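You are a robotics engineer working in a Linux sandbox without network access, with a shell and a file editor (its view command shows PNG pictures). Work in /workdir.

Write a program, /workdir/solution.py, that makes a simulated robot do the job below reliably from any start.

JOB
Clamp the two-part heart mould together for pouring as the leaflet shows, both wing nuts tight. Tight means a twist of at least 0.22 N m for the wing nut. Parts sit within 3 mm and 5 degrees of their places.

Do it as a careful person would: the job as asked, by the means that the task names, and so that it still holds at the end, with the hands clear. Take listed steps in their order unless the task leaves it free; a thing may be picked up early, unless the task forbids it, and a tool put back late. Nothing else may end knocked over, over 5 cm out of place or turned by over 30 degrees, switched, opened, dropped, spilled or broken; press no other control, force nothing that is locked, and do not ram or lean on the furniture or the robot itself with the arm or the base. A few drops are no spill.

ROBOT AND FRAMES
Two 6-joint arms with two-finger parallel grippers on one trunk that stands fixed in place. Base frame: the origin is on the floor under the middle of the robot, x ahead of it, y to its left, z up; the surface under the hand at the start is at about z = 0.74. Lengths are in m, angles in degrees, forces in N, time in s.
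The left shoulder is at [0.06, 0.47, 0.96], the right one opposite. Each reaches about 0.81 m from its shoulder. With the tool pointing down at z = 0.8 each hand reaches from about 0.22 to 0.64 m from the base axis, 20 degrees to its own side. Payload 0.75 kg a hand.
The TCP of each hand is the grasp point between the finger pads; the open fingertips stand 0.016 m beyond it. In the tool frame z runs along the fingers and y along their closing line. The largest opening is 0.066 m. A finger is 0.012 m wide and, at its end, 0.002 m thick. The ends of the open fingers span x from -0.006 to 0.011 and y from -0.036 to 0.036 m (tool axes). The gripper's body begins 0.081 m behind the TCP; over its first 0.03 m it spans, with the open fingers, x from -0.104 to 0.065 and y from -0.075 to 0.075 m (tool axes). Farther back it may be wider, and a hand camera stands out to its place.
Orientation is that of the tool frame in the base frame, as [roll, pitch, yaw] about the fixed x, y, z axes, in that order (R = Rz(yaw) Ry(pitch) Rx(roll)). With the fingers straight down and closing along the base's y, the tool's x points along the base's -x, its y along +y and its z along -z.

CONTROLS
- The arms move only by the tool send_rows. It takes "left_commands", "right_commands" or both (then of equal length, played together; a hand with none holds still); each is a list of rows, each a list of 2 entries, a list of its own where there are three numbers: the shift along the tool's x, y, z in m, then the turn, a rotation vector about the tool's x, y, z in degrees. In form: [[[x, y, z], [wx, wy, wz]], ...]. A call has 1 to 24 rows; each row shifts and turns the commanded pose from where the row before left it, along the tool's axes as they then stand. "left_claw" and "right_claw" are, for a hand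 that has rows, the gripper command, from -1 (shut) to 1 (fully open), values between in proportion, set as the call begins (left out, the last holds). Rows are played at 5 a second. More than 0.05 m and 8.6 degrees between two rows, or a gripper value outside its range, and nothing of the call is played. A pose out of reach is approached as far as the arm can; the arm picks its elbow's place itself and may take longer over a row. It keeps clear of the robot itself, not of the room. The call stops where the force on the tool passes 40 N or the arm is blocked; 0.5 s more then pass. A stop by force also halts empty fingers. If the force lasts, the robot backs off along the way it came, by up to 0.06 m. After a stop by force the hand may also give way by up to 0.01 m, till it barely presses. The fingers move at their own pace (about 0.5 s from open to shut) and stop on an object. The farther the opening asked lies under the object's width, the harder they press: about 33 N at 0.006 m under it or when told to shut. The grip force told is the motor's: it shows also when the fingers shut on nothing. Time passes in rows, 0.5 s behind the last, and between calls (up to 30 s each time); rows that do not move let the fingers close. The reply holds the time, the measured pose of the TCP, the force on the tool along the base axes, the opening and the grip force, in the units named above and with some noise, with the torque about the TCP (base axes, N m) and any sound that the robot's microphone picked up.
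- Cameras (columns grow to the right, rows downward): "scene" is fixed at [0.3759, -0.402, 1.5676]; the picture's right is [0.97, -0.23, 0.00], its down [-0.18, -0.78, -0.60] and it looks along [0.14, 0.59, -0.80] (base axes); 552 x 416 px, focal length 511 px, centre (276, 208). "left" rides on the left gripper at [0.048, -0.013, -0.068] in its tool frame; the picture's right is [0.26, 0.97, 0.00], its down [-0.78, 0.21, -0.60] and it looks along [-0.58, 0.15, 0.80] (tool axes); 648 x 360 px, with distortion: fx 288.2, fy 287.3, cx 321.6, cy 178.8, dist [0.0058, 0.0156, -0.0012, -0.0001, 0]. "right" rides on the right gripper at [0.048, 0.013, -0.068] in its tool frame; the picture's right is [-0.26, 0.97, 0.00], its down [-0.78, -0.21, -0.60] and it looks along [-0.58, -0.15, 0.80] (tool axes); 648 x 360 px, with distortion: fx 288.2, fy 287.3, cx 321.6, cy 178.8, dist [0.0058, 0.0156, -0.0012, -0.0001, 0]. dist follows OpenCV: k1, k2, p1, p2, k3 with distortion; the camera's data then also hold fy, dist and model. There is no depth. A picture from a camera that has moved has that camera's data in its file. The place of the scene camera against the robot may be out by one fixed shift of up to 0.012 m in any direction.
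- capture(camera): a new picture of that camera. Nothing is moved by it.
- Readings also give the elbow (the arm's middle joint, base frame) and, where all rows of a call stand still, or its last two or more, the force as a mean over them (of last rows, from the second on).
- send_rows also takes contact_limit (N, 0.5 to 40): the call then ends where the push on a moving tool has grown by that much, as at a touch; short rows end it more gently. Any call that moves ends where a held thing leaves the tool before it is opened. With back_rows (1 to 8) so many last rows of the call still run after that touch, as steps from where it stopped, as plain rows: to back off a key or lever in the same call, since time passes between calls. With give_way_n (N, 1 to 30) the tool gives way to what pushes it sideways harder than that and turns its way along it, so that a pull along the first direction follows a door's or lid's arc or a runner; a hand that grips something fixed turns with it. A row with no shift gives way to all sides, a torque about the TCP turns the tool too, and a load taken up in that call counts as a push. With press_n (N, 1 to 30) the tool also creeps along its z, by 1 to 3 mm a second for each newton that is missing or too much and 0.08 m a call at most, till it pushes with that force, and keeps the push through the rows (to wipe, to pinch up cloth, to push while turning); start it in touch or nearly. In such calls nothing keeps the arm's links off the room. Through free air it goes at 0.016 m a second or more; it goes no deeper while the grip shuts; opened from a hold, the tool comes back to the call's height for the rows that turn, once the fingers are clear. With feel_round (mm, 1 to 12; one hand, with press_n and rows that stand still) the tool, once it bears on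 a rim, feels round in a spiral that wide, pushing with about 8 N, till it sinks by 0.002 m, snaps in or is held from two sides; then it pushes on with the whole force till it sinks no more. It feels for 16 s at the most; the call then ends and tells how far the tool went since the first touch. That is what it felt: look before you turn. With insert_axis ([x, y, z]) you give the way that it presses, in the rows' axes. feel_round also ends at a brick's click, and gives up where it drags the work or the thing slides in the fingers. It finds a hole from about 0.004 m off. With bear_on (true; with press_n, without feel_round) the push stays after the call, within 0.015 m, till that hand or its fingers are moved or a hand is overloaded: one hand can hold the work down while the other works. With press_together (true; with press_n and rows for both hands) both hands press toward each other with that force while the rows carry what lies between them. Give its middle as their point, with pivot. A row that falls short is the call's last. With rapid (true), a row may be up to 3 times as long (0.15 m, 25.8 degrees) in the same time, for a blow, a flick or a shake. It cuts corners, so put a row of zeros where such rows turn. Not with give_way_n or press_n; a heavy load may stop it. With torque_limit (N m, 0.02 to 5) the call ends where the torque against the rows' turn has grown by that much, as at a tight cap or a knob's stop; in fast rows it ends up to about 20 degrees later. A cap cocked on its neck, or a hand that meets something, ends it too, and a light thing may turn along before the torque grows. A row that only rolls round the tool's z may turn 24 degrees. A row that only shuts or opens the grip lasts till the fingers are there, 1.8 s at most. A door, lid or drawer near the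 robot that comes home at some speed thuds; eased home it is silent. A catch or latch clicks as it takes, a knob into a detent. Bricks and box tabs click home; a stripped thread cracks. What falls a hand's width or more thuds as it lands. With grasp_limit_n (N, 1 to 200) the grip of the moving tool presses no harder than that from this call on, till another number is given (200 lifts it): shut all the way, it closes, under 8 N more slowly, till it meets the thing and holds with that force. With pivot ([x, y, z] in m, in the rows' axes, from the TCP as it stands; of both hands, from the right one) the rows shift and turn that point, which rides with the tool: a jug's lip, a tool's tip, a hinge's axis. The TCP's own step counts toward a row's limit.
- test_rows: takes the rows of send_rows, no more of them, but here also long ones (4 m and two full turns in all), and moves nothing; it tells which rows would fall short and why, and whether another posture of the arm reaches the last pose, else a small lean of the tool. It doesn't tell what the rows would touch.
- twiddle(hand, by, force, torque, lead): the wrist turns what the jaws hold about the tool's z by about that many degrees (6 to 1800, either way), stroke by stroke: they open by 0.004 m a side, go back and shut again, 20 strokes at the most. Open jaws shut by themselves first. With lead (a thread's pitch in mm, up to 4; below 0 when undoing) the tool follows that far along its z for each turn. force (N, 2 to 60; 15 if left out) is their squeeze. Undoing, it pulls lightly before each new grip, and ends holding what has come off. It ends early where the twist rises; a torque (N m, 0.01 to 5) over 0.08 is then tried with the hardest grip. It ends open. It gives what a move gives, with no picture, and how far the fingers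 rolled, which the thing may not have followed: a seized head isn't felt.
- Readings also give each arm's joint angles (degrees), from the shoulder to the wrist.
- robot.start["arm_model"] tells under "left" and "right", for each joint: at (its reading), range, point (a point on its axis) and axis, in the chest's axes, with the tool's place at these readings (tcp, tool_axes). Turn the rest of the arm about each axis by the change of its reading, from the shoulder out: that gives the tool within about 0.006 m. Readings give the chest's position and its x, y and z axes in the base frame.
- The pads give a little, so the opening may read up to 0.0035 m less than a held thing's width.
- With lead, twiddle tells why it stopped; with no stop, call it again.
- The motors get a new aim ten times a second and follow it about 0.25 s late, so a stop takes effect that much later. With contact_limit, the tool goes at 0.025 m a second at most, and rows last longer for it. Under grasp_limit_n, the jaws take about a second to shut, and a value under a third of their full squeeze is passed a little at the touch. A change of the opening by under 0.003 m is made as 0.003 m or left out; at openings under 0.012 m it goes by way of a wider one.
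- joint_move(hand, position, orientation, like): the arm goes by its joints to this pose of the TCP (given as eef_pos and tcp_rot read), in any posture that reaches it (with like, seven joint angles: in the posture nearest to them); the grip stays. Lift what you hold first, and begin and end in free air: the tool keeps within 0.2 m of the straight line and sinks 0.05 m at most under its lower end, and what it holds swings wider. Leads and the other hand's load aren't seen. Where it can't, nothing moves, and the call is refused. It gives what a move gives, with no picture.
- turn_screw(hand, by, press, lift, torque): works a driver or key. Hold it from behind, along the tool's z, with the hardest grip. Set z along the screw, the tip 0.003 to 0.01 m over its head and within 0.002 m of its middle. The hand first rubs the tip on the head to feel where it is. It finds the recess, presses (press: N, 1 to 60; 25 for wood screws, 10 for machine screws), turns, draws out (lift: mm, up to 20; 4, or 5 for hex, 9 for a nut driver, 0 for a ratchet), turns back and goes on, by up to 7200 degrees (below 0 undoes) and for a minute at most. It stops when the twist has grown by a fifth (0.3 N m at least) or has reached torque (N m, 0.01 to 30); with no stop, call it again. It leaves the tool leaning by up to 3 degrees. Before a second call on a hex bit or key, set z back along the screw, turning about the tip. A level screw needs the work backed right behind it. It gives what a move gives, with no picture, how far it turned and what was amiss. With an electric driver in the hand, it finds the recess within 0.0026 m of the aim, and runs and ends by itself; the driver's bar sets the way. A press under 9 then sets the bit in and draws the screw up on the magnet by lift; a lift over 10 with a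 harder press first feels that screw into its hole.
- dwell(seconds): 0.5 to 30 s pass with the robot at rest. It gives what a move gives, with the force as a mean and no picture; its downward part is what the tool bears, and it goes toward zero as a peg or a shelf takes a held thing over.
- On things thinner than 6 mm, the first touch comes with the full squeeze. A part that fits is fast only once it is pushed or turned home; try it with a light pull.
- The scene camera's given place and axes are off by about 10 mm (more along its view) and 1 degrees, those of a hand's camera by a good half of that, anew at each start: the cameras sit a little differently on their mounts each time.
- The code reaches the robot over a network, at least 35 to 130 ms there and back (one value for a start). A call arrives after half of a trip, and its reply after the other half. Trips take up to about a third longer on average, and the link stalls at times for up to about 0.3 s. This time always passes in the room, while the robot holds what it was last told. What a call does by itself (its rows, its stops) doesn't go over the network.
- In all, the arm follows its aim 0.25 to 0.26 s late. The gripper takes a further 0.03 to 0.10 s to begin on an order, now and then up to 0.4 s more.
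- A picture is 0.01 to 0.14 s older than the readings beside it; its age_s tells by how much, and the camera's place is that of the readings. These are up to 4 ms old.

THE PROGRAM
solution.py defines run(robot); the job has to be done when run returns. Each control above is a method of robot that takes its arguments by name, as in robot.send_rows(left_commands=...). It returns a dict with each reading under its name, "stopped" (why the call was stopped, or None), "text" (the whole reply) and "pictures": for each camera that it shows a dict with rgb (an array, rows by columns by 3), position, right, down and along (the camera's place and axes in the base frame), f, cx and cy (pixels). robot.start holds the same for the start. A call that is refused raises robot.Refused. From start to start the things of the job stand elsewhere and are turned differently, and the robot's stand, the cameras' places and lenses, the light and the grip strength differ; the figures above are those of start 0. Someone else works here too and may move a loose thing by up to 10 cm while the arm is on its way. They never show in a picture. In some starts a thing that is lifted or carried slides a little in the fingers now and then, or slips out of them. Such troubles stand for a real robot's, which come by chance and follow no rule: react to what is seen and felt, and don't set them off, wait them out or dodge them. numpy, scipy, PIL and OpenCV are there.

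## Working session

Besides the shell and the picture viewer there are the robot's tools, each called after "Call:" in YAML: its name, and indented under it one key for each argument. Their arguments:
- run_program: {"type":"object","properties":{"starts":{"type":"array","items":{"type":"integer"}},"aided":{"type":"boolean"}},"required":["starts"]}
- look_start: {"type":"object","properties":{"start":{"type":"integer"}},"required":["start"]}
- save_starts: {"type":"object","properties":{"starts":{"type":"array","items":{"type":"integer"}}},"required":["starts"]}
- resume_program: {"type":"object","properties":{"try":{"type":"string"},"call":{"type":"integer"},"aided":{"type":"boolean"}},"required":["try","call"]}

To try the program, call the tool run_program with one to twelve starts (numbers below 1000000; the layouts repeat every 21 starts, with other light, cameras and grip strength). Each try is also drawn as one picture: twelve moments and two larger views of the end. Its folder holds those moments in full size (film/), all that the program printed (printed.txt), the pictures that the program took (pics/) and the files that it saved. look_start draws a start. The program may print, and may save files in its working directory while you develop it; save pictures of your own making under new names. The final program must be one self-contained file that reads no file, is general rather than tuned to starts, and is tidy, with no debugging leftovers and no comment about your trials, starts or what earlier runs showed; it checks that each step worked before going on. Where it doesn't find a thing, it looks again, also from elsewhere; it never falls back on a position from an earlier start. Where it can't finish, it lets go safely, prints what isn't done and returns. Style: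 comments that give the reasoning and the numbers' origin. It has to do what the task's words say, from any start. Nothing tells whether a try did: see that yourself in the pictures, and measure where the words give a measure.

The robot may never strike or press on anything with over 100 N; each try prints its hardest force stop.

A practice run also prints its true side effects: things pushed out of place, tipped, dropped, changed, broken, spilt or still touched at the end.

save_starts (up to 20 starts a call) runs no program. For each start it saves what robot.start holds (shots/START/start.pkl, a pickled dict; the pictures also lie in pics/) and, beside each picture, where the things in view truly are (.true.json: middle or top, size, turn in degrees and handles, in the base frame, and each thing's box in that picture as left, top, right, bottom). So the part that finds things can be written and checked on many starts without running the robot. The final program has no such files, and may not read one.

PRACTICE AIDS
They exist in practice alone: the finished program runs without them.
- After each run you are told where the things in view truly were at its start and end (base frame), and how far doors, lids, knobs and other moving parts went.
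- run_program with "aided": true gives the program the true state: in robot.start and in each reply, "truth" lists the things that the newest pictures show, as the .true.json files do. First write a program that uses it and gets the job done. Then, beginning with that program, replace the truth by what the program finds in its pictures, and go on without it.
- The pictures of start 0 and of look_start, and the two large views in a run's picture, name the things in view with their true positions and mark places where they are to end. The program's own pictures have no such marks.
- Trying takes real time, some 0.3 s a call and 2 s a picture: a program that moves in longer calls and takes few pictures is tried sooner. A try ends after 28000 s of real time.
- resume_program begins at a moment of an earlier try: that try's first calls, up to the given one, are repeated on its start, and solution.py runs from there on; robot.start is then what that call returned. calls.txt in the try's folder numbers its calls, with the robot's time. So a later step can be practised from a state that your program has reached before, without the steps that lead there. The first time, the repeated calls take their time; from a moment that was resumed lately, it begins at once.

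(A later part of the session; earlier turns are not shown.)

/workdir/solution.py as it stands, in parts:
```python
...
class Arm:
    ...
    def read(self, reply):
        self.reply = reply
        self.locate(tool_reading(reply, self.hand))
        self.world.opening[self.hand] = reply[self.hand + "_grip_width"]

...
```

```bash
cd /workdir; wc -l dev/src/*.py
```

```text
  128 dev/src/a_geom.py
  116 dev/src/b_models.py
  238 dev/src/c_vision.py
  395 dev/src/d_world.py
  250 dev/src/e_plan.py
  239 dev/src/f_arm.py
  387 dev/src/g_job.py
 1753 total
```

```bash
cd /workdir/dev; cat mk.py; cat wrap.py; cat sm.sh; ls
```

```text
#!/usr/bin/env python3
# mk.py [stop=label] [resume=run:call] [extra=file]
import sys,glob,base64
o=dict(a.split('=',1) for a in sys.argv[1:])
src=''.join(open(f).read() for f in sorted(glob.glob('/workdir/dev/src/*.py')))
open('/workdir/dev/lib.py','w').write(src+'\ndef note(*a): pass\ndef checkpoint(*a): pass\n')
res=None
if 'resume' in o:
    run,call=o['resume'].split(':');res=base64.b64encode(open(glob.glob(f'/workdir/runs/{run}*')[0]+f'/cp_{call}.pkl','rb').read()).decode()
open('/workdir/solution.py','w').write(src+open('/workdir/dev/wrap.py').read()+(open(o['extra']).read() if 'extra' in o else '')+f"\nSTOP_AT={o.get('stop')!r}\nRESUME={res!r}\nMAXTR={o.get('tr',4)}\nMAXN={o.get('n',1400)}\n")


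# ---- development wrapper
import pickle, time, traceback, base64, copy, zlib
np.set_printoptions(precision=2, suppress=True, linewidth=200)
OUT = open('out.txt', 'w'); DEV = dict(n=0, t=0, truth={}, log=[], sees=[], t0=time.time())
NAME = {'clamp base': 'base', 'pink mould half': 'pink', 'blue mould half': 'blue', 'clamp bar': 'bar', 'parts block': 'block', 'pouring funnel': 'funnel', 'wing nut': 'nut', 'core pin': 'pin'}
CEN = dict(base=34.5, pink=10, blue=9, bar=4, block=10, funnel=25, nut=10.5, pin=17)
def note(*a):
    _note(*a)
    if a and a[0]=='TROUBLE':
        DEV['tr']=DEV.get('tr',0)+1
        if DEV['tr']>MAXTR: raise KeyboardInterrupt
    if DEV['n']>MAXN and a[0]!='END': raise KeyboardInterrupt
def _note(*a): print(f"{DEV['n']:4d}", *[[round(float(x), 2) for x in v] if isinstance(v, list) and v and isinstance(v[0], float) else v for v in a], file=OUT, flush=True)
def state(job):
    views, job.world.views = job.world.views, []; pic = job.world.__dict__.pop('picture', None)
    s = dict(job={k: (None if k == 'route' else v) for k, v in job.__dict__.items() if k not in ('arms', 'world')}, world=job.world.__dict__, n=DEV['n'],
             arms={h: {k: ({a: b for a, b in v.items() if a not in ('pictures', 'truth', 'arm_model')} if k == 'reply' else v) for k, v in a.__dict__.items() if k not in ('robot', 'world')} for h, a in job.arms.items()})
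    s = pickle.dumps(s); job.world.views = views; return zlib.compress(s)
def checkpoint(job, label):
    note('=====', label, f"t={DEV['t']} real={time.time() - DEV['t0']:.0f}"); open(f"cp_{DEV['n']}.pkl", 'wb').write(state(job))
    if label == STOP_AT: raise KeyboardInterrupt
class Rec:
    def __init__(s, robot): s.r = robot; s.start = robot.start; s.Refused = robot.Refused
    def __getattr__(s, name):
        def f(**k):
            rep = getattr(s.r, name)(**k); DEV['n'] += 1; DEV['t'] = rep.get('t', DEV['t'])
            if 'truth' in rep and name == 'capture': DEV['truth'] = rep['truth']
            ex = [l for l in rep['text'].split('\n') if not l.startswith(('t:', 'left_', 'right_', 'chest', 'left j', 'right j', 'taken', 'stopped'))]
            if ex: note('  TEXT', ex)
            DEV['log'].append((DEV['n'], name, k, {a: b for a, b in rep.items() if a not in ('pictures', 'text')}))
            return rep
        return f
def errors(W, names):
    out = {}
    for n in names:
        k = kind_of(n); C = [t for t in DEV['truth'] if NAME.get(t['name']) == k]
        if not C or not W.knows(n): continue
        T = W.where(n); c = apply(T, np.array([[0, 0, CEN[k] * MM]]))[0]; t = min(C, key=lambda t: np.linalg.norm(c - t['centre']))
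        out[n] = np.r_[(c - t['centre']) * 1e3, 0 if k in ROUND else (deg(np.arctan2(T[1, 0], T[0, 0])) - t['yaw'] + 90) % 180 - 90, deg(np.arccos(min(T[2, 2], 1))) - t['tilt']]
    return out
_see = World.see
def see(W, hand, data, survey=False):
    before = pickle.dumps({k: v for k, v in W.__dict__.items() if k not in ('views', 'bare', 'clutter', 'picture')})
    shown = _see(W, hand, data, survey); pic = W.picture; n = DEV['n']
    DEV['sees'].append((n, hand, before, {**data, 'rgb': cv2.imencode('.png', data['rgb'])[1]}, DEV['truth']))
    sc = 1.5; im = cv2.resize(np.clip(pic.rgb[..., ::-1] * (.6 + .4 * pic.clear[..., None]), 0, 255).astype(np.uint8), None, fx=sc, fy=sc, interpolation=cv2.INTER_CUBIC)
    for m, s in pic.sightings.items():
        if s.count:
            for u, w in zip(*s.marks): cv2.circle(im, tuple(np.round(((u + .5) * sc - .5) * 8).astype(int)), 7, (0, 255, 0) if w > .5 else (0, 0, 255), -1, cv2.LINE_AA, 3)
            u = s.marks[0].mean(0) * sc; cv2.putText(im, f'{m} {s.support:.2f}', (int(u[0]) - 20, int(u[1]) - 15), 0, .6, (0, 255, 255) if s.trusted() else (0, 0, 255), 2)
    cv2.putText(im, f'{n} {hand}', (4, 22), 0, .8, (255, 255, 255), 2); cv2.imwrite(f'v{n:04d}.jpg', im, [cv2.IMWRITE_JPEG_QUALITY, 88])
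    E = errors(W, shown); F = (W.watched, SEATS[W.watched].host) if W.watched else ()
    note('  see', hand[0], ' '.join(f"{m}{'' if s.trusted() else '!'}{'^' if W.parent.get(m) in HANDS else ''}:{s.support:.2f}/{s.count}" + (str(E[m].round(1)) if m in E and (m in F or np.abs(E[m][:3]).max() > 12) else '') for m, s in pic.sightings.items() if s.count and (m in F or survey or not s.trusted() and s.count > 30)))
    return shown
World.see = see
def run(robot):
    r = Rec(robot)
    try:
        if RESUME is None: job = Job(r)
        else:
            s = pickle.loads(zlib.decompress(base64.b64decode(RESUME))); job = Job.__new__(Job); job.__dict__ = s['job']; job.world = World.__new__(World); job.world.__dict__ = s['world']; job.arms = {}; DEV['n'] = s['n']
            for h in HANDS: a = job.arms[h] = Arm.__new__(Arm); a.__dict__ = s['arms'][h]; a.robot, a.world = r, job.world
        MAIN(job)
    except KeyboardInterrupt: pass
    except Exception: note(traceback.format_exc()); print(traceback.format_exc()[-300:])
    finally:
        note('END', f"t={DEV['t']} real={time.time() - DEV['t0']:.0f}"); pickle.dump(DEV['log'], open('log.pkl', 'wb')); pickle.dump(DEV['sees'], open('sees.pkl', 'wb'))
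def MAIN(job): job.run()
#!/bin/bash
# summary of runs
for d in /workdir/runs/$1_start*; do echo "## $(basename $d)"; grep -E "=====|TROUBLE|STOP|REFUSED|left |placed\?|route|END|upset|Error|station|destination.*False|TEXT" $d/out.txt | grep -v "  see" | cut -c1-${2:-150}; done
G.pkl
ba.pkl
ba.py
ba2.py
ba_show.py
build.sh
cal.py
col.pkl
data.py
dl.py
e_a.py
e_a1.py
e_a2.py
e_a3.py
e_a4.py
e_a5.py
e_a6.py
e_a7.py
e_a8.py
e_a9.py
e_b.py
e_n.py
e_ramp.py
e_rep.py
e_rep2.py
e_set.py
err1.py
err2.py
err3.py
explib.py
explib2.py
fing.pkl
fing.py
fing2.py
fr1.py
fr2.py
fr3.py
fr4.py
fr5.py
fr6.py
fr7.py
fr8.py
fr9.py
kin.py
last.py
layouts.json
layouts2.json
lg.py
lib.py
mk.py
mkcal.py
mo.py
montage.py
mot.py
nd.py
nutv.py
nutv2.py
o.sh
out.txt
p1.txt
p2.txt
plot.py
rec.py
rp.py
shapes.py
sm.sh
src
t1.py
tc.py
tf.py
tp.py
tp2.py
tv.py
tz.py
vis0.py
wrap.py
```

```bash
cd /workdir/dev; ./mk.py tr=6; python3 -c "import ast;ast.parse(open('/workdir/solution.py').read())"; cat src/a_geom.py src/b_models.py
```

```text
import copy
import itertools

import cv2
import numpy as np
from scipy.spatial import ConvexHull
from scipy.spatial.transform import Rotation

rad, deg = np.radians, np.degrees
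MM = 0.001
TABLE = 0.74
HANDS = ("left", "right")


def grid(*axes):
    return np.array(list(itertools.product(*axes)), float)


# ---------------------------------------------------------------- frames
# A pose is a 4 x 4 matrix. Most helpers also take stacks of poses.

def turn(axis, angle):
    """Turn about the x, y or z axis (0, 1, 2) by an angle in radians."""
    T = np.tile(np.eye(4), np.shape(angle) + (1, 1))
    i, j = (axis + 1) % 3, (axis + 2) % 3
    T[..., i, i] = T[..., j, j] = np.cos(angle)
    T[..., j, i] = np.sin(angle)
    T[..., i, j] = -np.sin(angle)
    return T


def shift(x=0.0, y=0.0, z=0.0):
    T = np.tile(np.eye(4), np.broadcast(x, y, z).shape + (1, 1))
    T[..., 0, 3], T[..., 1, 3], T[..., 2, 3] = x, y, z
    return T


def frame(position, R):
    T = shift(*position)
    T[:3, :3] = R
    return T


def inv(T):
    out = np.zeros_like(T)
    out[..., :3, :3] = T[..., :3, :3].swapaxes(-1, -2)
    out[..., :3, 3:] = -out[..., :3, :3] @ T[..., :3, 3:]
    out[..., 3, 3] = 1
    return out


def apply(T, points):
    return points @ T[..., :3, :3].swapaxes(-1, -2) + T[..., None, :3, 3]


def twist(v):
    """Pose from a shift and a rotation vector."""
    return frame(v[:3], cv2.Rodrigues(np.array(v[3:], float))[0])


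def untwist(T):
    return np.r_[T[:3, 3], Rotation.from_matrix(T[:3, :3]).as_rotvec()]


def raised(T, dz):
    return shift(z=dz) @ T


def on_table(x, y, yaw):
    return shift(x, y, TABLE) @ turn(2, yaw)


def pointing_down(x, y, z, yaw, pitch=0):
    return shift(x, y, z) @ turn(2, rad(yaw)) @ turn(1, np.pi - rad(pitch))


HALF_TURN = turn(2, np.pi)


# ---------------------------------------------------------------- arm kinematics
# Link lengths as robot.start["arm_model"] gives them: an upper arm of 0.3 m with the elbow 0.06 m
# to its side, a forearm of 0.3 m, and three wrist axes that meet 0.2 m behind the TCP.

UPPER, KNEE, FORE, HAND = np.hypot(0.3, 0.06), np.arctan2(0.06, 0.3), 0.3, 0.1998


def forward(q):
    """Tool pose in the shoulder's frame."""
    elbow = turn(2, q[..., 0]) @ turn(1, q[..., 1] + KNEE) @ shift(z=UPPER)
    wrist = elbow @ turn(1, q[..., 2] - KNEE) @ shift(z=FORE)
    return wrist @ turn(2, q[..., 3]) @ turn(1, q[..., 4]) @ turn(2, q[..., 5]) @ shift(z=HAND)


def inverse(T):
    """Joint angles (elbow up, wrist bent down) and the wrist's distance from the shoulder."""
    W = T[..., :3, 3] - T[..., :3, 2] * HAND
    d = np.linalg.norm(W, axis=-1)
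    q0 = np.arctan2(W[..., 1], W[..., 0])
    slope = np.arctan2(np.hypot(W[..., 0], W[..., 1]), W[..., 2])
    q1 = slope - KNEE - np.arccos(np.clip((UPPER**2 + d * d - FORE**2) / (2 * UPPER * d), -1, 1))
    q2 = slope - q1 + np.arccos(np.clip((FORE**2 + d * d - UPPER**2) / (2 * FORE * d), -1, 1))
    M = turn(1, -q1 - q2) @ turn(2, -q0) @ T
    q3 = np.arctan2(M[..., 1, 2], M[..., 0, 2])
    q5 = np.arctan2(M[..., 2, 1], -M[..., 2, 0])
    return np.stack([q0, q1, q2, q3, np.arccos(np.clip(M[..., 2, 2], -1, 1)), q5], -1), d


def friction_band(q, payload):
    """Middle and half width of the band of (command - reading) in which each joint stands still.

    The middle is the sag of the soft joints under the links' weight, the width is their friction,
    which grows with that load. Masses and gains are fitted to the joints' readings in free motion.
    """
    waist = turn(2, q[0])
    elbow = (waist @ turn(1, q[1] + KNEE))[:3, 2] * UPPER
    fore = waist @ turn(1, q[1] + q[2])
    wrist = elbow + fore[:3, 2] * FORE
    rolled = fore @ turn(2, q[3])
    along = (rolled @ turn(1, q[4]))[:3, 2]
    masses = [(0.8, elbow * 0.65), (0.32, elbow + (wrist - elbow) * 0.35),
              (0.41, elbow + (wrist - elbow) * 0.8), (0.71, wrist + along * 0.1), (payload, wrist + along * 0.22)]
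    axes = [(np.zeros(3), waist[:3, 1], 0), (elbow, waist[:3, 1], 1), (wrist, fore[:3, 2], 3), (wrist, rolled[:3, 1], 3)]
    load = np.zeros(6)
    for j, (point, axis, first) in enumerate(axes, 1):
        load[j] = sum(np.cross(c - point, [0, 0, -9.81 * m]) @ axis for m, c in masses[first:])
    middle = -load * rad([0, 0.145, 0.17, 1.6, 0.8, 0])
    half = rad([0.12, 0.25, 0.2, 0.12, 0.25, 0.12]) + np.abs(load) * rad([0, 0.075, 0.07, 0, 0, 0])
    return middle, half


# ---------------------------------------------------------------- shapes
# Sizes are in mm, measured from close pictures of the parts. A part's origin is the middle of its
# underside, x runs along its length and z up, as it sits in the finished mould.

# An edge ends the part's colour, leads into the dark, or is any contrast. Polished steel is grey only
# on the faces that mirror the room above, so the edges of a MIRROR piece are those of these faces.
OUTLINE, HOLE, SHEEN, MIRROR = range(4)


def ring(r, z, x=0.0):
    a = np.arange(24) * np.pi / 12
    r *= 1.006  # so that the polygon's sides straddle the circle
    return np.c_[x + r * np.cos(a), r * np.sin(a), np.full(24, z)]


def lathe(profile, x=0.0):
    return np.vstack([ring(r, z, x) for r, z in profile])


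def rounded(length, width, r, z):
    corners = [np.c_[sx * (length / 2 - r) + r * np.cos(a), sy * (width / 2 - r) + r * np.sin(a), np.full(4, z)]
               for k, (sx, sy) in enumerate([(1, 1), (-1, 1), (-1, -1), (1, -1)])
               for a in [(k + np.linspace(0, 1, 4)) * np.pi / 2]]
    return np.vstack(corners)


def slab(length, width, r, bottom, top):
    return np.vstack([rounded(length, width, r, bottom), rounded(length, width, r, top)])


def creases(V):
    """The edges of a convex piece, each run both ways: start, end, and the normals of the faces to its left and right."""
    hull, edges = ConvexHull(V), []
    for corners, neighbours, normal in zip(hull.simplices, hull.neighbors, hull.equations[:, :3]):
        for k, other in enumerate(hull.equations[neighbours, :3]):
            a, b, c = V[np.roll(corners, -k - 1)]
            if normal @ other < 0.9999:
                edges.append([a, b, normal, other] if np.cross(b - a, c - a) @ normal > 0 else [b, a, normal, other])
    return np.swapaxes(edges, 0, 1)


class Shape:
    """Convex pieces, each with the kind of edge its outline makes, and further lines that show."""

    def __init__(self, colour, pieces, lines=(), middle=0.0):
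        self.colour = colour
        self.pieces = [(V * MM, kind) for V, kind in pieces]
        self.lines = [(V * MM, kind, np.cos(rad(within))) for V, kind, within in lines]
        self.faces = [np.unique(ConvexHull(V).equations.round(7), axis=0) for V, _ in self.pieces]
        self.creases = {k: creases(V) for k, (V, kind) in enumerate(self.pieces) if kind == MIRROR}
        self.corners = np.vstack([part[0] for part in self.pieces + self.lines])
        self.middle = np.array([0, 0, middle * MM])
        self.radius = np.linalg.norm(self.corners - self.middle, axis=1).max()

    def squeezed(self, width):
        """The same shape, pressed together along y."""
        other, scale = copy.copy(self), [1, width / np.ptp(self.corners[:, 1]), 1]
        other.pieces, other.lines = ([(V * scale, *rest) for V, *rest in parts] for parts in (self.pieces, self.lines))
        return other


def loop(points):
    return np.vstack([points, points[:1]])


def hole(r, z, x=0.0, within=75):
    """The rim of a hole, which shows from within so many degrees of straight above."""
    return loop(ring(r, z, x))[::-1], HOLE, within


def wing(side):
    edge = [(6.7, 2.6), (11.1, 3.3), (19.2, 11.9), (18.8, 18), (16.9, 20.6), (13.9, 21.2), (10.5, 19.8), (5.9, 9.8)]
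    return np.array([(side * x, y, z) for x, z in edge for y in (-1.7, 1.7)])


STUD, STUD_TOP, PIN_HOLE = 78, 69, 31  # studs and pin holes lie this far either side of the middle
FENCE = [grid(s * np.array(xs), ys, [12, 17]) for s in (-1, 1)
         for xs, ys in [([60, 63], [-32, 32]), ([30, 60], [29, 32]), ([30, 60], [-29, -32])]]
SHAPES = {
    # The plate's sides mirror the table, so only its top face is an outline.
    "base": Shape("grey", [(V, None) for V in [slab(194, 90, 0.3, 0, 12)] + FENCE]
                  + [(lathe([(3.8, 12), (3.8, STUD_TOP - 1), (2.9, STUD_TOP)], s * STUD), SHEEN) for s in (-1, 1)],
                  [(loop(rounded(194, 90, 0.3, 12)), OUTLINE, 90)], middle=12),
    # The pin holes begin on the floor of the hearts, 6 mm under the top.
    "pink": Shape("pink", [(slab(118, 56, 3.5, 0, 20), OUTLINE)], [hole(3.14, 14, s * PIN_HOLE, 45) for s in (-1, 1)], 10),
    "blue": Shape("blue", [(slab(118, 56, 3.4, 0, 18), OUTLINE)],
                  [hole(3.64, 18, s * PIN_HOLE) for s in (-1, 1)] + [hole(6.27, 18)], 9),
    "bar": Shape("brown", [(slab(188, 44, 6.5, 0, 8), OUTLINE)], [hole(4.63, 8, s * STUD) for s in (-1, 1)] + [hole(7.08, 8)], 4),
    "block": Shape("tan", [(slab(150, 50, 4.4, 0, 20), OUTLINE)], middle=10),
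    "rest": Shape(None, [(slab(130, 60, 1, 0, 12), None)], middle=6),
    "pin": Shape("brass", [(lathe([(2, 0), (3, 1), (3, 33), (2, 34)]), OUTLINE)], middle=17),
    "nut": Shape("grey", [(V, MIRROR) for V in (lathe([(8.3, 0), (6.85, 9.25)]), wing(-1), wing(1))], middle=10),
    "funnel": Shape("orange", [(lathe([(6.5, 15), (24, 40), (24, 50)]), OUTLINE), (lathe([(5.5, 0), (5.5, 15)]), OUTLINE)],
                    [hole(21.8, 50), hole(3.8, 12.5, within=24)], 30),
}


def finger(points, side, opening):
    """Points of one finger, given from its pad outward, in the tool's frame (mm)."""
    return np.array(points, float) * [1, side, 1] + [0, side * opening / 2 / MM, 0]


# Measured from the hand cameras' pictures: the wedge of a finger, and the shelf it stands on.
FINGER_TIP = [(8.2, 0, 16.5), (-1.8, 0, 16.5), (8.2, 2, 16.5), (-1.8, 2, 16.5)]
FINGER_ROOT = [(-22, 5.5, -39.5), (-22, 20, -39.5), (16.3, 19.7, -24.5), (19, 4, -30), (-26, 6, -50), (20, 6, -50), (20, 28, -45)]
FINGER_SHELF = [(19, 6, -33), (19, 150, -33), (-10, 6, -45), (-10, 150, -45), (25, 6, -52), (25, 150, -52)]


def finger_edges(opening):
    """The three straight edges of each finger that stand out in the hand's own picture."""
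    front, back, outer = np.array(FINGER_TIP[:3])
    edges = [(front, back), (back, np.array(FINGER_ROOT[0])), (np.array(FINGER_ROOT[2]), outer)]
    ends = [(a + 0.12 * (b - a), a + 0.88 * (b - a)) for a, b in edges]
    return Shape("dark", [], [(finger(e, side, opening)[::side], OUTLINE, 180) for e in ends for side in (-1, 1)])
```

```bash
cd /workdir/dev; cat src/g_job.py
```

```text
# ---------------------------------------------------------------- the job

ASTRIDE, CLEAR = 0.022, 0.052  # openings that pass round a nut's hub, and round its wings
IDLE = 43  # degrees that the fingers turn, from astride the wings, until their edges meet them
# The last joint trails its command by 7 degrees for each N m, which measures a twist better than the torque reading.
SNUG, TIGHT = 1.5, 3.0  # about 0.2 and 0.4 N m
SIDE = dict(left=1, right=-1)
# x, y, z, yaw and pitch of the left hand for pictures of its half of the table. The right hand mirrors them.
SURVEY = [(0.26, 0.27, 1.0, -60, -10), (0.46, 0.26, 1.0, -60, -10), (0.36, 0.14, 1.0, 15, -10)]


class Unfinished(Exception):
    """The job can't be finished."""


class Job:
    def __init__(self, robot):
        self.world = World({h: shoulder_of(robot.start, h) for h in HANDS}, {h: mount_of(robot.start, h) for h in HANDS})
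        self.arms = {hand: Arm(robot, self.world, hand) for hand in HANDS}
        self.parked, self.done, self.route = set(), [], None

    # ------------------------------------------------------------ looking

    def park(self, hand):
        if hand not in self.parked:
            self.arms[hand].travel(pointing_down(0.27, 0.43 * SIDE[hand], 1.02, 0))
            self.parked.add(hand)

    def use(self, hand):
        """One hand works at a time, while the other waits out of its way."""
        self.park(HANDS[hand == "left"])
        self.parked.discard(hand)
        return self.arms[hand]

    def viewpoint(self, place, distance, hands=HANDS, turned=0):
        """A hand and its pose for a picture of a place. `turned` picks another side to look from."""
        world, options = self.world, []
        relief, (yaw, slant) = Relief(world), rad(grid(np.arange(0, 360, 15), np.arange(0, 56, 9))).T
        for hand in hands:
            cameras = shift(*place) @ turn(2, yaw) @ turn(0, np.pi + slant) @ shift(z=-distance)
            tools = cameras @ inv(world.pose[hand + " camera"])
            cost = strain(world, hand, tools) + (lean(tools) / 40) ** 2 + ((deg(slant) - 25) / 20) ** 2
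            cost += 2 * (turned > 0) * np.cos(yaw - 2.1 * turned) + 5 * (world.held(hand) is not None)
            cost[relief.gap_in_passing(tools, WIDEST, np.zeros((0, 3))) < 0.02] = np.inf
            options.append((cost.min(), hand, tools[cost.argmin()]))
        cost, hand, tool = min(options, key=lambda option: option[0])
        return (hand, tool) if np.isfinite(cost) else None

    def look_from(self, hand, tool, survey=False):
        arm = self.use(hand)
        arm.travel(tool)
        if not self.world.held(hand):
            arm.grip(WIDEST)
        return arm.look(survey)

    def survey(self, needed, whole=False):
        """Look the table over until these things are found: where one was last, from high up, then from close by."""
        world = self.world

        def missing():
            return [name for name in needed if not world.knows(name)]

        if not missing():
            return
        views = [self.viewpoint(T[:3, 3], 0.26) for name, T in world.last.items() if name not in world.pose]
        views += [(hand, pointing_down(x, y * SIDE[hand], z, yaw * SIDE[hand], pitch))
                  for hand in HANDS[::-1] for x, y, z, yaw, pitch in SURVEY]
        closer = (self.viewpoint([x, y, TABLE], 0.24, turned=turned)
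                  for turned in (0, 1) for y in (-0.1, -0.28, 0.08, 0.26, -0.42, 0.42) for x in (0.62, 0.46, 0.3))
        for k, view in enumerate(itertools.chain(views, closer)):
            if k == len(views) + 18:
                world.doubted.clear()
            if not missing() and not (whole and k < len(views)):
                break
            if view:
                self.look_from(*view, survey=True)
                if k == len(views) - 1:
                    world.chart()
        world.chart()
        if missing():
            raise Unfinished("can't find " + ", ".join(missing()))

    def confirm(self, name):
        """Look at a thing from up to three sides. Where none shows it, it counts as lost."""
        place = apply(self.world.where(name), shape_of(name).middle[None])[0]
        for turned in range(3):
            view = self.viewpoint(place, 0.15 + shape_of(name).radius, turned=turned)
            if view and name in self.look_from(*view):
                return
            if not self.world.knows(name):
                break
        else:
            self.world.forget(name)
        self.world.doubted.append((kind_of(name), place[:2]))
        raise Trouble(f"{name} is not where it was")

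    # ------------------------------------------------------------ picking and placing

    def place_of(self, name):
        return self.world.where(SEATS[name].host) @ SEATS[name].pose

    def placed(self, name):
        """Within 2 mm and 3 degrees of its place, which leaves a margin to the 3 mm and 5 degrees allowed."""
        if not self.world.knows(name) or self.world.parent[name] != SEATS[name].host:
            return False
        off = inv(SEATS[name].pose) @ self.world.pose[name]
        askew = off[2, 2] if kind_of(name) in ROUND + ("nut",) else min(off[2, 2], abs(off[0, 0]))
        if name in NUTS:  # the thread will right a loose nut, and take it lower
            return np.linalg.norm(off[:2, 3]) < 0.002 and -0.009 < off[2, 3] < 0.0025 and askew > np.cos(rad(9))
        return np.linalg.norm(off[:2, 3]) < 0.002 and abs(off[2, 3]) < 0.0015 and askew > np.cos(rad(3))

    def check_grip(self, arm, name, width):
        if abs(arm.width - width) > min(0.003, width / 2):
            self.world.forget(name)
            raise Trouble(f"{name} slipped out")

    def take(self, arm, route):
        world, name = self.world, route.name
        world.pose[name] = world.pose[name] @ inv(route.pose()) @ route.best_turn(route.pose(), route.grasp)[0]
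        planned = goal = route.pose() @ route.grasp
        arm.grip(route.opening)
        for back in (0.075, 0.03):
            arm.travel(goal @ shift(z=-back))
            if name not in arm.look():
                raise Trouble(f"{name} does not show")
            goal = route.pose() @ route.grasp
            if np.linalg.norm(difference(goal, planned) * [1, 1, 1, 0.08, 0.08, 0.08]) > 0.018:
                raise Trouble(f"{name} has moved")
        way, small = goal[:3, 2], route.kind in ("pin", "nut", "funnel")
        arm.advance(goal @ shift(z=-0.016), PADS, way, 0.02, 0.003)
        arm.align(goal, PADS, way, 0.0012 if small else 0.002)
        arm.advance(goal, PADS, way, 0.006)
        arm.align(goal, PADS, way, 0.0009 if small else 0.002)
        arm.grip(0)
        low, high = route.grip.width
        note("width", arm.width)  #D
        route.origin = world.where(name)
        if low < arm.width < high:
            world.clamp(name, arm.hand)
        elif route.rough and 0.008 < arm.width < WIDEST - 0.001:
            world.attach(name, arm.hand)
            world.loosen(name, ASKEW)
        else:
            world.loosen(name, SHOVED)
            world.shunned.append((arm.hand, arm.q))
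            self.let_go(arm, route.opening)
            raise Trouble(f"missed {name}")
        route.width = arm.width
        arm.withdraw(-DOWN, [0.003, 0.016, 0.04] if route.kind == "pin" else [0.004, 0.035])

    def let_go(self, arm, opening):
        arm.grip(opening)
        arm.withdraw(-arm.tool[:3, 2], [0.004, 0.025, 0.06])

    def inspect(self, arm, route):
        """A picture tells how the part sits in the fingers now, and where its place is."""
        self.check_grip(arm, route.name, route.width)
        arm.look()
        self.check_grip(arm, route.name, route.width)

    def set_down(self, arm, route, pose, rest):
        """Leave a part on the table, for a better grip or for the other hand."""
        world, name = self.world, route.name
        arm.travel(raised(pose @ inv(world.pose[name]), 0.035))
        self.inspect(arm, route)
        goal, point = pose @ inv(world.pose[name]), world.pose[name][:3, 3]
        arm.advance(raised(goal, 0.008), point, DOWN, 0.015, 0.003)
        arm.advance(goal, point, DOWN, 0.004, 0.0005)
        world.put(name, None, shift(*np.r_[arm.miss(goal, point)[:2], 0]) @ rest, SHOVED / 4)
        self.let_go(arm, route.opening)
        arm.look()

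    def insert(self, arm, route, pose):
        world, name, seat = self.world, route.name, SEATS[route.name]
        turned = seat.pose @ inv(self.place_of(name)) @ pose
        underside = np.outer([-1, 1], [seat.length, 0, 0])

        def target():
            if not world.knows(seat.host):
                raise Trouble(f"{seat.host} is not where it was")
            return world.where(seat.host) @ turned @ inv(world.pose[name]), world.pose[name][:3, 3]

        arm.travel(raised(target()[0], max(seat.entry, STUD_TOP * MM + TABLE - pose[2, 3] if seat.length else 0) + 0.025))
        self.inspect(arm, route)
        for _ in range(3):
            goal, point = target()
            arm.advance(raised(goal, seat.entry + 0.009), point, DOWN, 0.02, 0.003)
            self.inspect(arm, route)
            goal, point = target()
            arm.advance(raised(goal, seat.entry + 0.003), point, DOWN, 0.004, 0.0015)
            arm.align(goal, point, DOWN, 0.0007, seat.length)
            # The bar can hang on the studs 2 mm short of its seat, which is too little to feel. So it is always wriggled.
            left = arm.settle(goal, point, seat.length, min(0.45 * seat.entry, 0.003), 6 * (name == "bar"))
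            # A long part that lands on one end turns in the fingers, so the tool's height alone may deceive.
            self.inspect(arm, route)
            goal, point = target()
            proud = apply(inv(self.place_of(name)) @ world.where(name), underside)[:, 2].max()
            note("left", round(left / MM, 1), "proud", round(proud / MM, 1))  #D
            if proud < min(0.55 * seat.entry, 0.004):
                break
            arm.withdraw(-DOWN, [0.003, seat.entry + 0.016 - arm.miss(goal, point)[2]])
        else:
            raise Trouble(f"{name} does not go in")
        # Counting a nut's turns tells its height better than pictures do, so they aren't let change it.
        unsure = spread([seat.play, seat.play, dict(bar=1.5, nut=0).get(route.kind, 0.2)], [0.4, 0.4, 12 if name in NUTS else 0.5])
        world.put(name, seat.host, turned if name in NUTS else seat.pose, unsure)
        self.let_go(arm, route.opening)
        if name not in arm.look():
            self.confirm(name)
        note("placed?", name, self.placed(name), untwist(inv(seat.pose) @ world.pose[name]) / [MM, MM, MM, *rad([1, 1, 1])])  #D

    def pick(self, name):
        self.route = route = Route(self.world, name, self.place_of(name))
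        note("route", name, route.hand, round(route.cost, 1), route.rough, (route.grasp[:3, 3] / MM).round(), lean(route.grasp).round())  #D
        if not np.isfinite(route.cost):
            raise Trouble(f"{name} is out of reach")
        arm = self.use(route.hand)
        if SEATS[name].length and route.direct:
            # A slab in the hand hides its place, so the empty hand looks at it first, from the posture it will have there.
            arm.travel(raised(route.best_turn(route.goals, route.grasp)[0] @ route.grasp, 0.085))
            arm.look()
        self.take(arm, route)
        self.inspect(arm, route)

    def carrying(self):
        return self.route is not None and self.world.held(self.route.hand) is not None

    def put(self, aside=False):
        """Take the part in the hand to its seat, or a step on the way there. After two failures it gets a new grip."""
        route, arm = self.route, self.use(self.route.hand)
        if route.tries and self.world.knows(SEATS[route.name].host):
            route.lead_to(self.place_of(route.name))
        route.tries += 1
        pose, rest = route.destination(aside or route.tries > 2)
        note("destination", pose[:3, 3].round(3), rest is None)  #D
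        if rest is None:
            self.insert(arm, route, pose)
        else:
            self.set_down(arm, route, pose, rest)

    # ------------------------------------------------------------ turning the nuts

    def station(self, name):
        """The hand that turns a nut, and its pose on the base with the last joint at zero.

        That joint's axis runs through the middle of the wings, and the fingertips stay 6.5 mm over
        the bar, or more where the hand has to lean for the reach.
        """
        world, options = self.world, []
        side, slant = rad(grid(np.arange(0, 360, 15), np.arange(0, 21, 2))).T
        tools = self.place_of(name) @ shift(z=10 * MM) @ turn(2, side) @ turn(1, np.pi - slant) @ shift(z=-(6 + 7 * np.sin(slant)) * MM)
        for hand in HANDS:
            unrolled = tools @ turn(2, -world.joints_for(hand, tools)[0][:, 5])
            cost = strain(world, hand, unrolled) + (deg(slant) / 8) ** 2 + 0.5 * (hand in self.parked)
            options.append((cost.min(), hand, inv(world.where("base")) @ unrolled[cost.argmin()]))
        cost, hand, station = min(options, key=lambda option: option[0])
        note("station", name, hand, round(cost, 1), lean(station).round())  #D
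        if not np.isfinite(cost):
            raise Unfinished(f"{name} can't be reached on its stud")
        return hand, station

    def screw(self, name, gap=-np.inf, lag=SNUG):
        """Run a nut down until it is `gap` over the bar or resists with that `lag` of the last joint.

        The fingers don't grip it, as the hand can't keep to its axis: astride the hub, they push
        the wings round with their edges, half a turn at a stroke.
        """
        world, (hand, station) = self.world, self.station(name)
        arm, unseen = self.use(hand), 0

        def astride():
            wings = (inv(station) @ world.pose[name])[:2, 0]
            start = (deg(np.arctan2(wings[1], wings[0])) + 165) % 180 - 165
            return start, world.where("base") @ station @ turn(2, rad(start))

        arm.grip(CLEAR)
        arm.travel(astride()[1] @ shift(z=-0.04))
        if name not in arm.look() or not self.placed(name):
            raise Trouble(f"{name} is not on its stud")
        goal = astride()[1]
        arm.advance(goal, np.zeros(3), goal[:3, 2], 0.012, 0.002)
        # While the hand rolls, the other joints creep to the middle of their friction bands.
        trim = rad([0, 0.12, 0.1, 0, 0, 0])
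        for _ in range(28):
            start, goal = astride()
            q = arm.joints(goal)
            command = q + arm.band(q)[0] + trim
            arm.aim(command)
            trim[:5] = np.clip(trim + 0.3 * (q - arm.q), -rad(0.6), rad(0.6))[:5]
            unseen = 0 if name in arm.look() else unseen + 1
            if unseen > 3 or not self.placed(name):
                raise Trouble(f"{name} is not on its stud")
            height = world.pose[name][2, 3] - BAR_TOP
            way = min((height - gap) / PITCH * 360, 180, 165 - IDLE - start)
            note("stroke", round(start), "gap", round(height / MM, 2), arm.miss(goal, np.zeros(3))[:3] / MM)  #D
            if way < 40:
                break
            resists = self.stroke(arm, command, start + IDLE, start + IDLE + way, lag, height < 0.0015)
            turned = max(deg(arm.q[5]) - start - IDLE, 0)
            world.pose[name] = raised(world.pose[name], -PITCH * turned / 360) @ turn(2, -rad(turned))
            world.loosen(name, SPUN / 16)
            if not np.allclose(arm.command[:5], command[:5]) or resists:  # a stop has cleared the command
                arm.aim(np.r_[command[:5], arm.q[5] - rad(10)])
            if resists and height < 0.003:
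                break
            if resists:
                raise Trouble(f"{name} binds on its way down")
            arm.grip(CLEAR)
        else:
            raise Trouble(f"{name} does not go down")
        self.let_go(arm, CLEAR)

    def stroke(self, arm, command, touch, end, lag, slowly):
        """One push of the wings, between two angles of the last joint. Gives whether they came to resist with that lag."""
        # A stop acts 0.25 s late and the twist grows by 0.014 N m a degree, so a nut near its seat is turned slowly.
        ends = [touch - 15, *np.arange(touch + 85, end, 100), end] if slowly else [end]
        for k, angle in enumerate(ends):
            ran = arm.roll(angle - deg(arm.command[5]), ASTRIDE, 5 if k else 23, torque_limit=0.2)
            note("  rolled", ran, deg(arm.q[5]).round(1), deg(arm.command[5] - arm.q[5]).round(1), arm.width, arm.reply[arm.hand + "_ft_torque"])  #D
            if not ran:
                break
        if ran or "left the tool" in arm.reply["stopped"]:  # that stop comes from a wing sliding off a finger
            return False
        angle, idle = deg(arm.q[5]), 0
        while angle < 164 and idle < 4:
            angle += 5
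            arm.aim(np.r_[command[:5], rad(angle)])
            trail = angle - deg(arm.q[5])
            note("  step", round(angle), round(trail, 1), arm.width, arm.reply[arm.hand + "_ft_torque"])  #D
            if trail > lag:
                return True
            idle += trail < 1.1
        return False

    # ------------------------------------------------------------ the steps

    def due(self, name):
        """The part to work on for a step: an earlier one that has come out, if nothing covers it yet."""
        top = max([seat.layer for other, seat in SEATS.items() if self.placed(other)], default=0)
        return next(other for other, seat in SEATS.items() if other == name or seat.layer >= top and not self.placed(other))

    def recover(self, name):
        """Get the working hand clear, and find out where the part is now."""
        for hand in set(HANDS) - self.parked:
            arm = self.arms[hand]
            arm.withdraw(-DOWN if self.world.held(hand) else -arm.tool[:3, 2], [0.004, 0.03])
        if self.world.knows(name) and not self.carrying():
            self.confirm(name)

    def step(self, name, **turning):
        """Fit a part, and turn it if it's a nut. After any trouble, look again and go on from what shows."""
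        suspect = None
        for _ in range(14):
            part = None
            try:
                if suspect:
                    self.recover(suspect)
                self.survey(["base"])
                part = self.world.watched = self.due(name)
                self.survey([SEATS[part].host, part])
                if self.placed(part) and not self.carrying():
                    return turning and self.screw(name, **turning)
                if not self.carrying():
                    self.pick(part)
                self.put(aside=self.route.name != part)
                suspect = None
            except Trouble as trouble:
                note("TROUBLE", trouble)  #D
                suspect = part
        raise Unfinished(f"{name} can't be fitted")

    def run(self):
        steps = [("survey", lambda: self.survey(THINGS[:-1], whole=True))]
        steps += [(name, lambda name=name: self.step(name)) for name in ("pink", *PINS, "blue", "bar")]
        steps += [("nut 1", lambda: self.step("nut 1")), ("run 1", lambda: self.step("nut 1", gap=0.6 * MM)),
                  ("nut 2", lambda: self.step("nut 2")), ("run 2", lambda: self.step("nut 2", lag=SNUG)),
                  ("tight 1", lambda: self.step("nut 1", lag=TIGHT)), ("tight 2", lambda: self.step("nut 2", lag=TIGHT)),
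                  ("funnel", lambda: self.step("funnel"))]
        for label, step in steps:
            if label not in self.done:
                checkpoint(self, label)  #D
                step()
                self.done.append(label)
        for hand in HANDS:
            self.park(hand)
```

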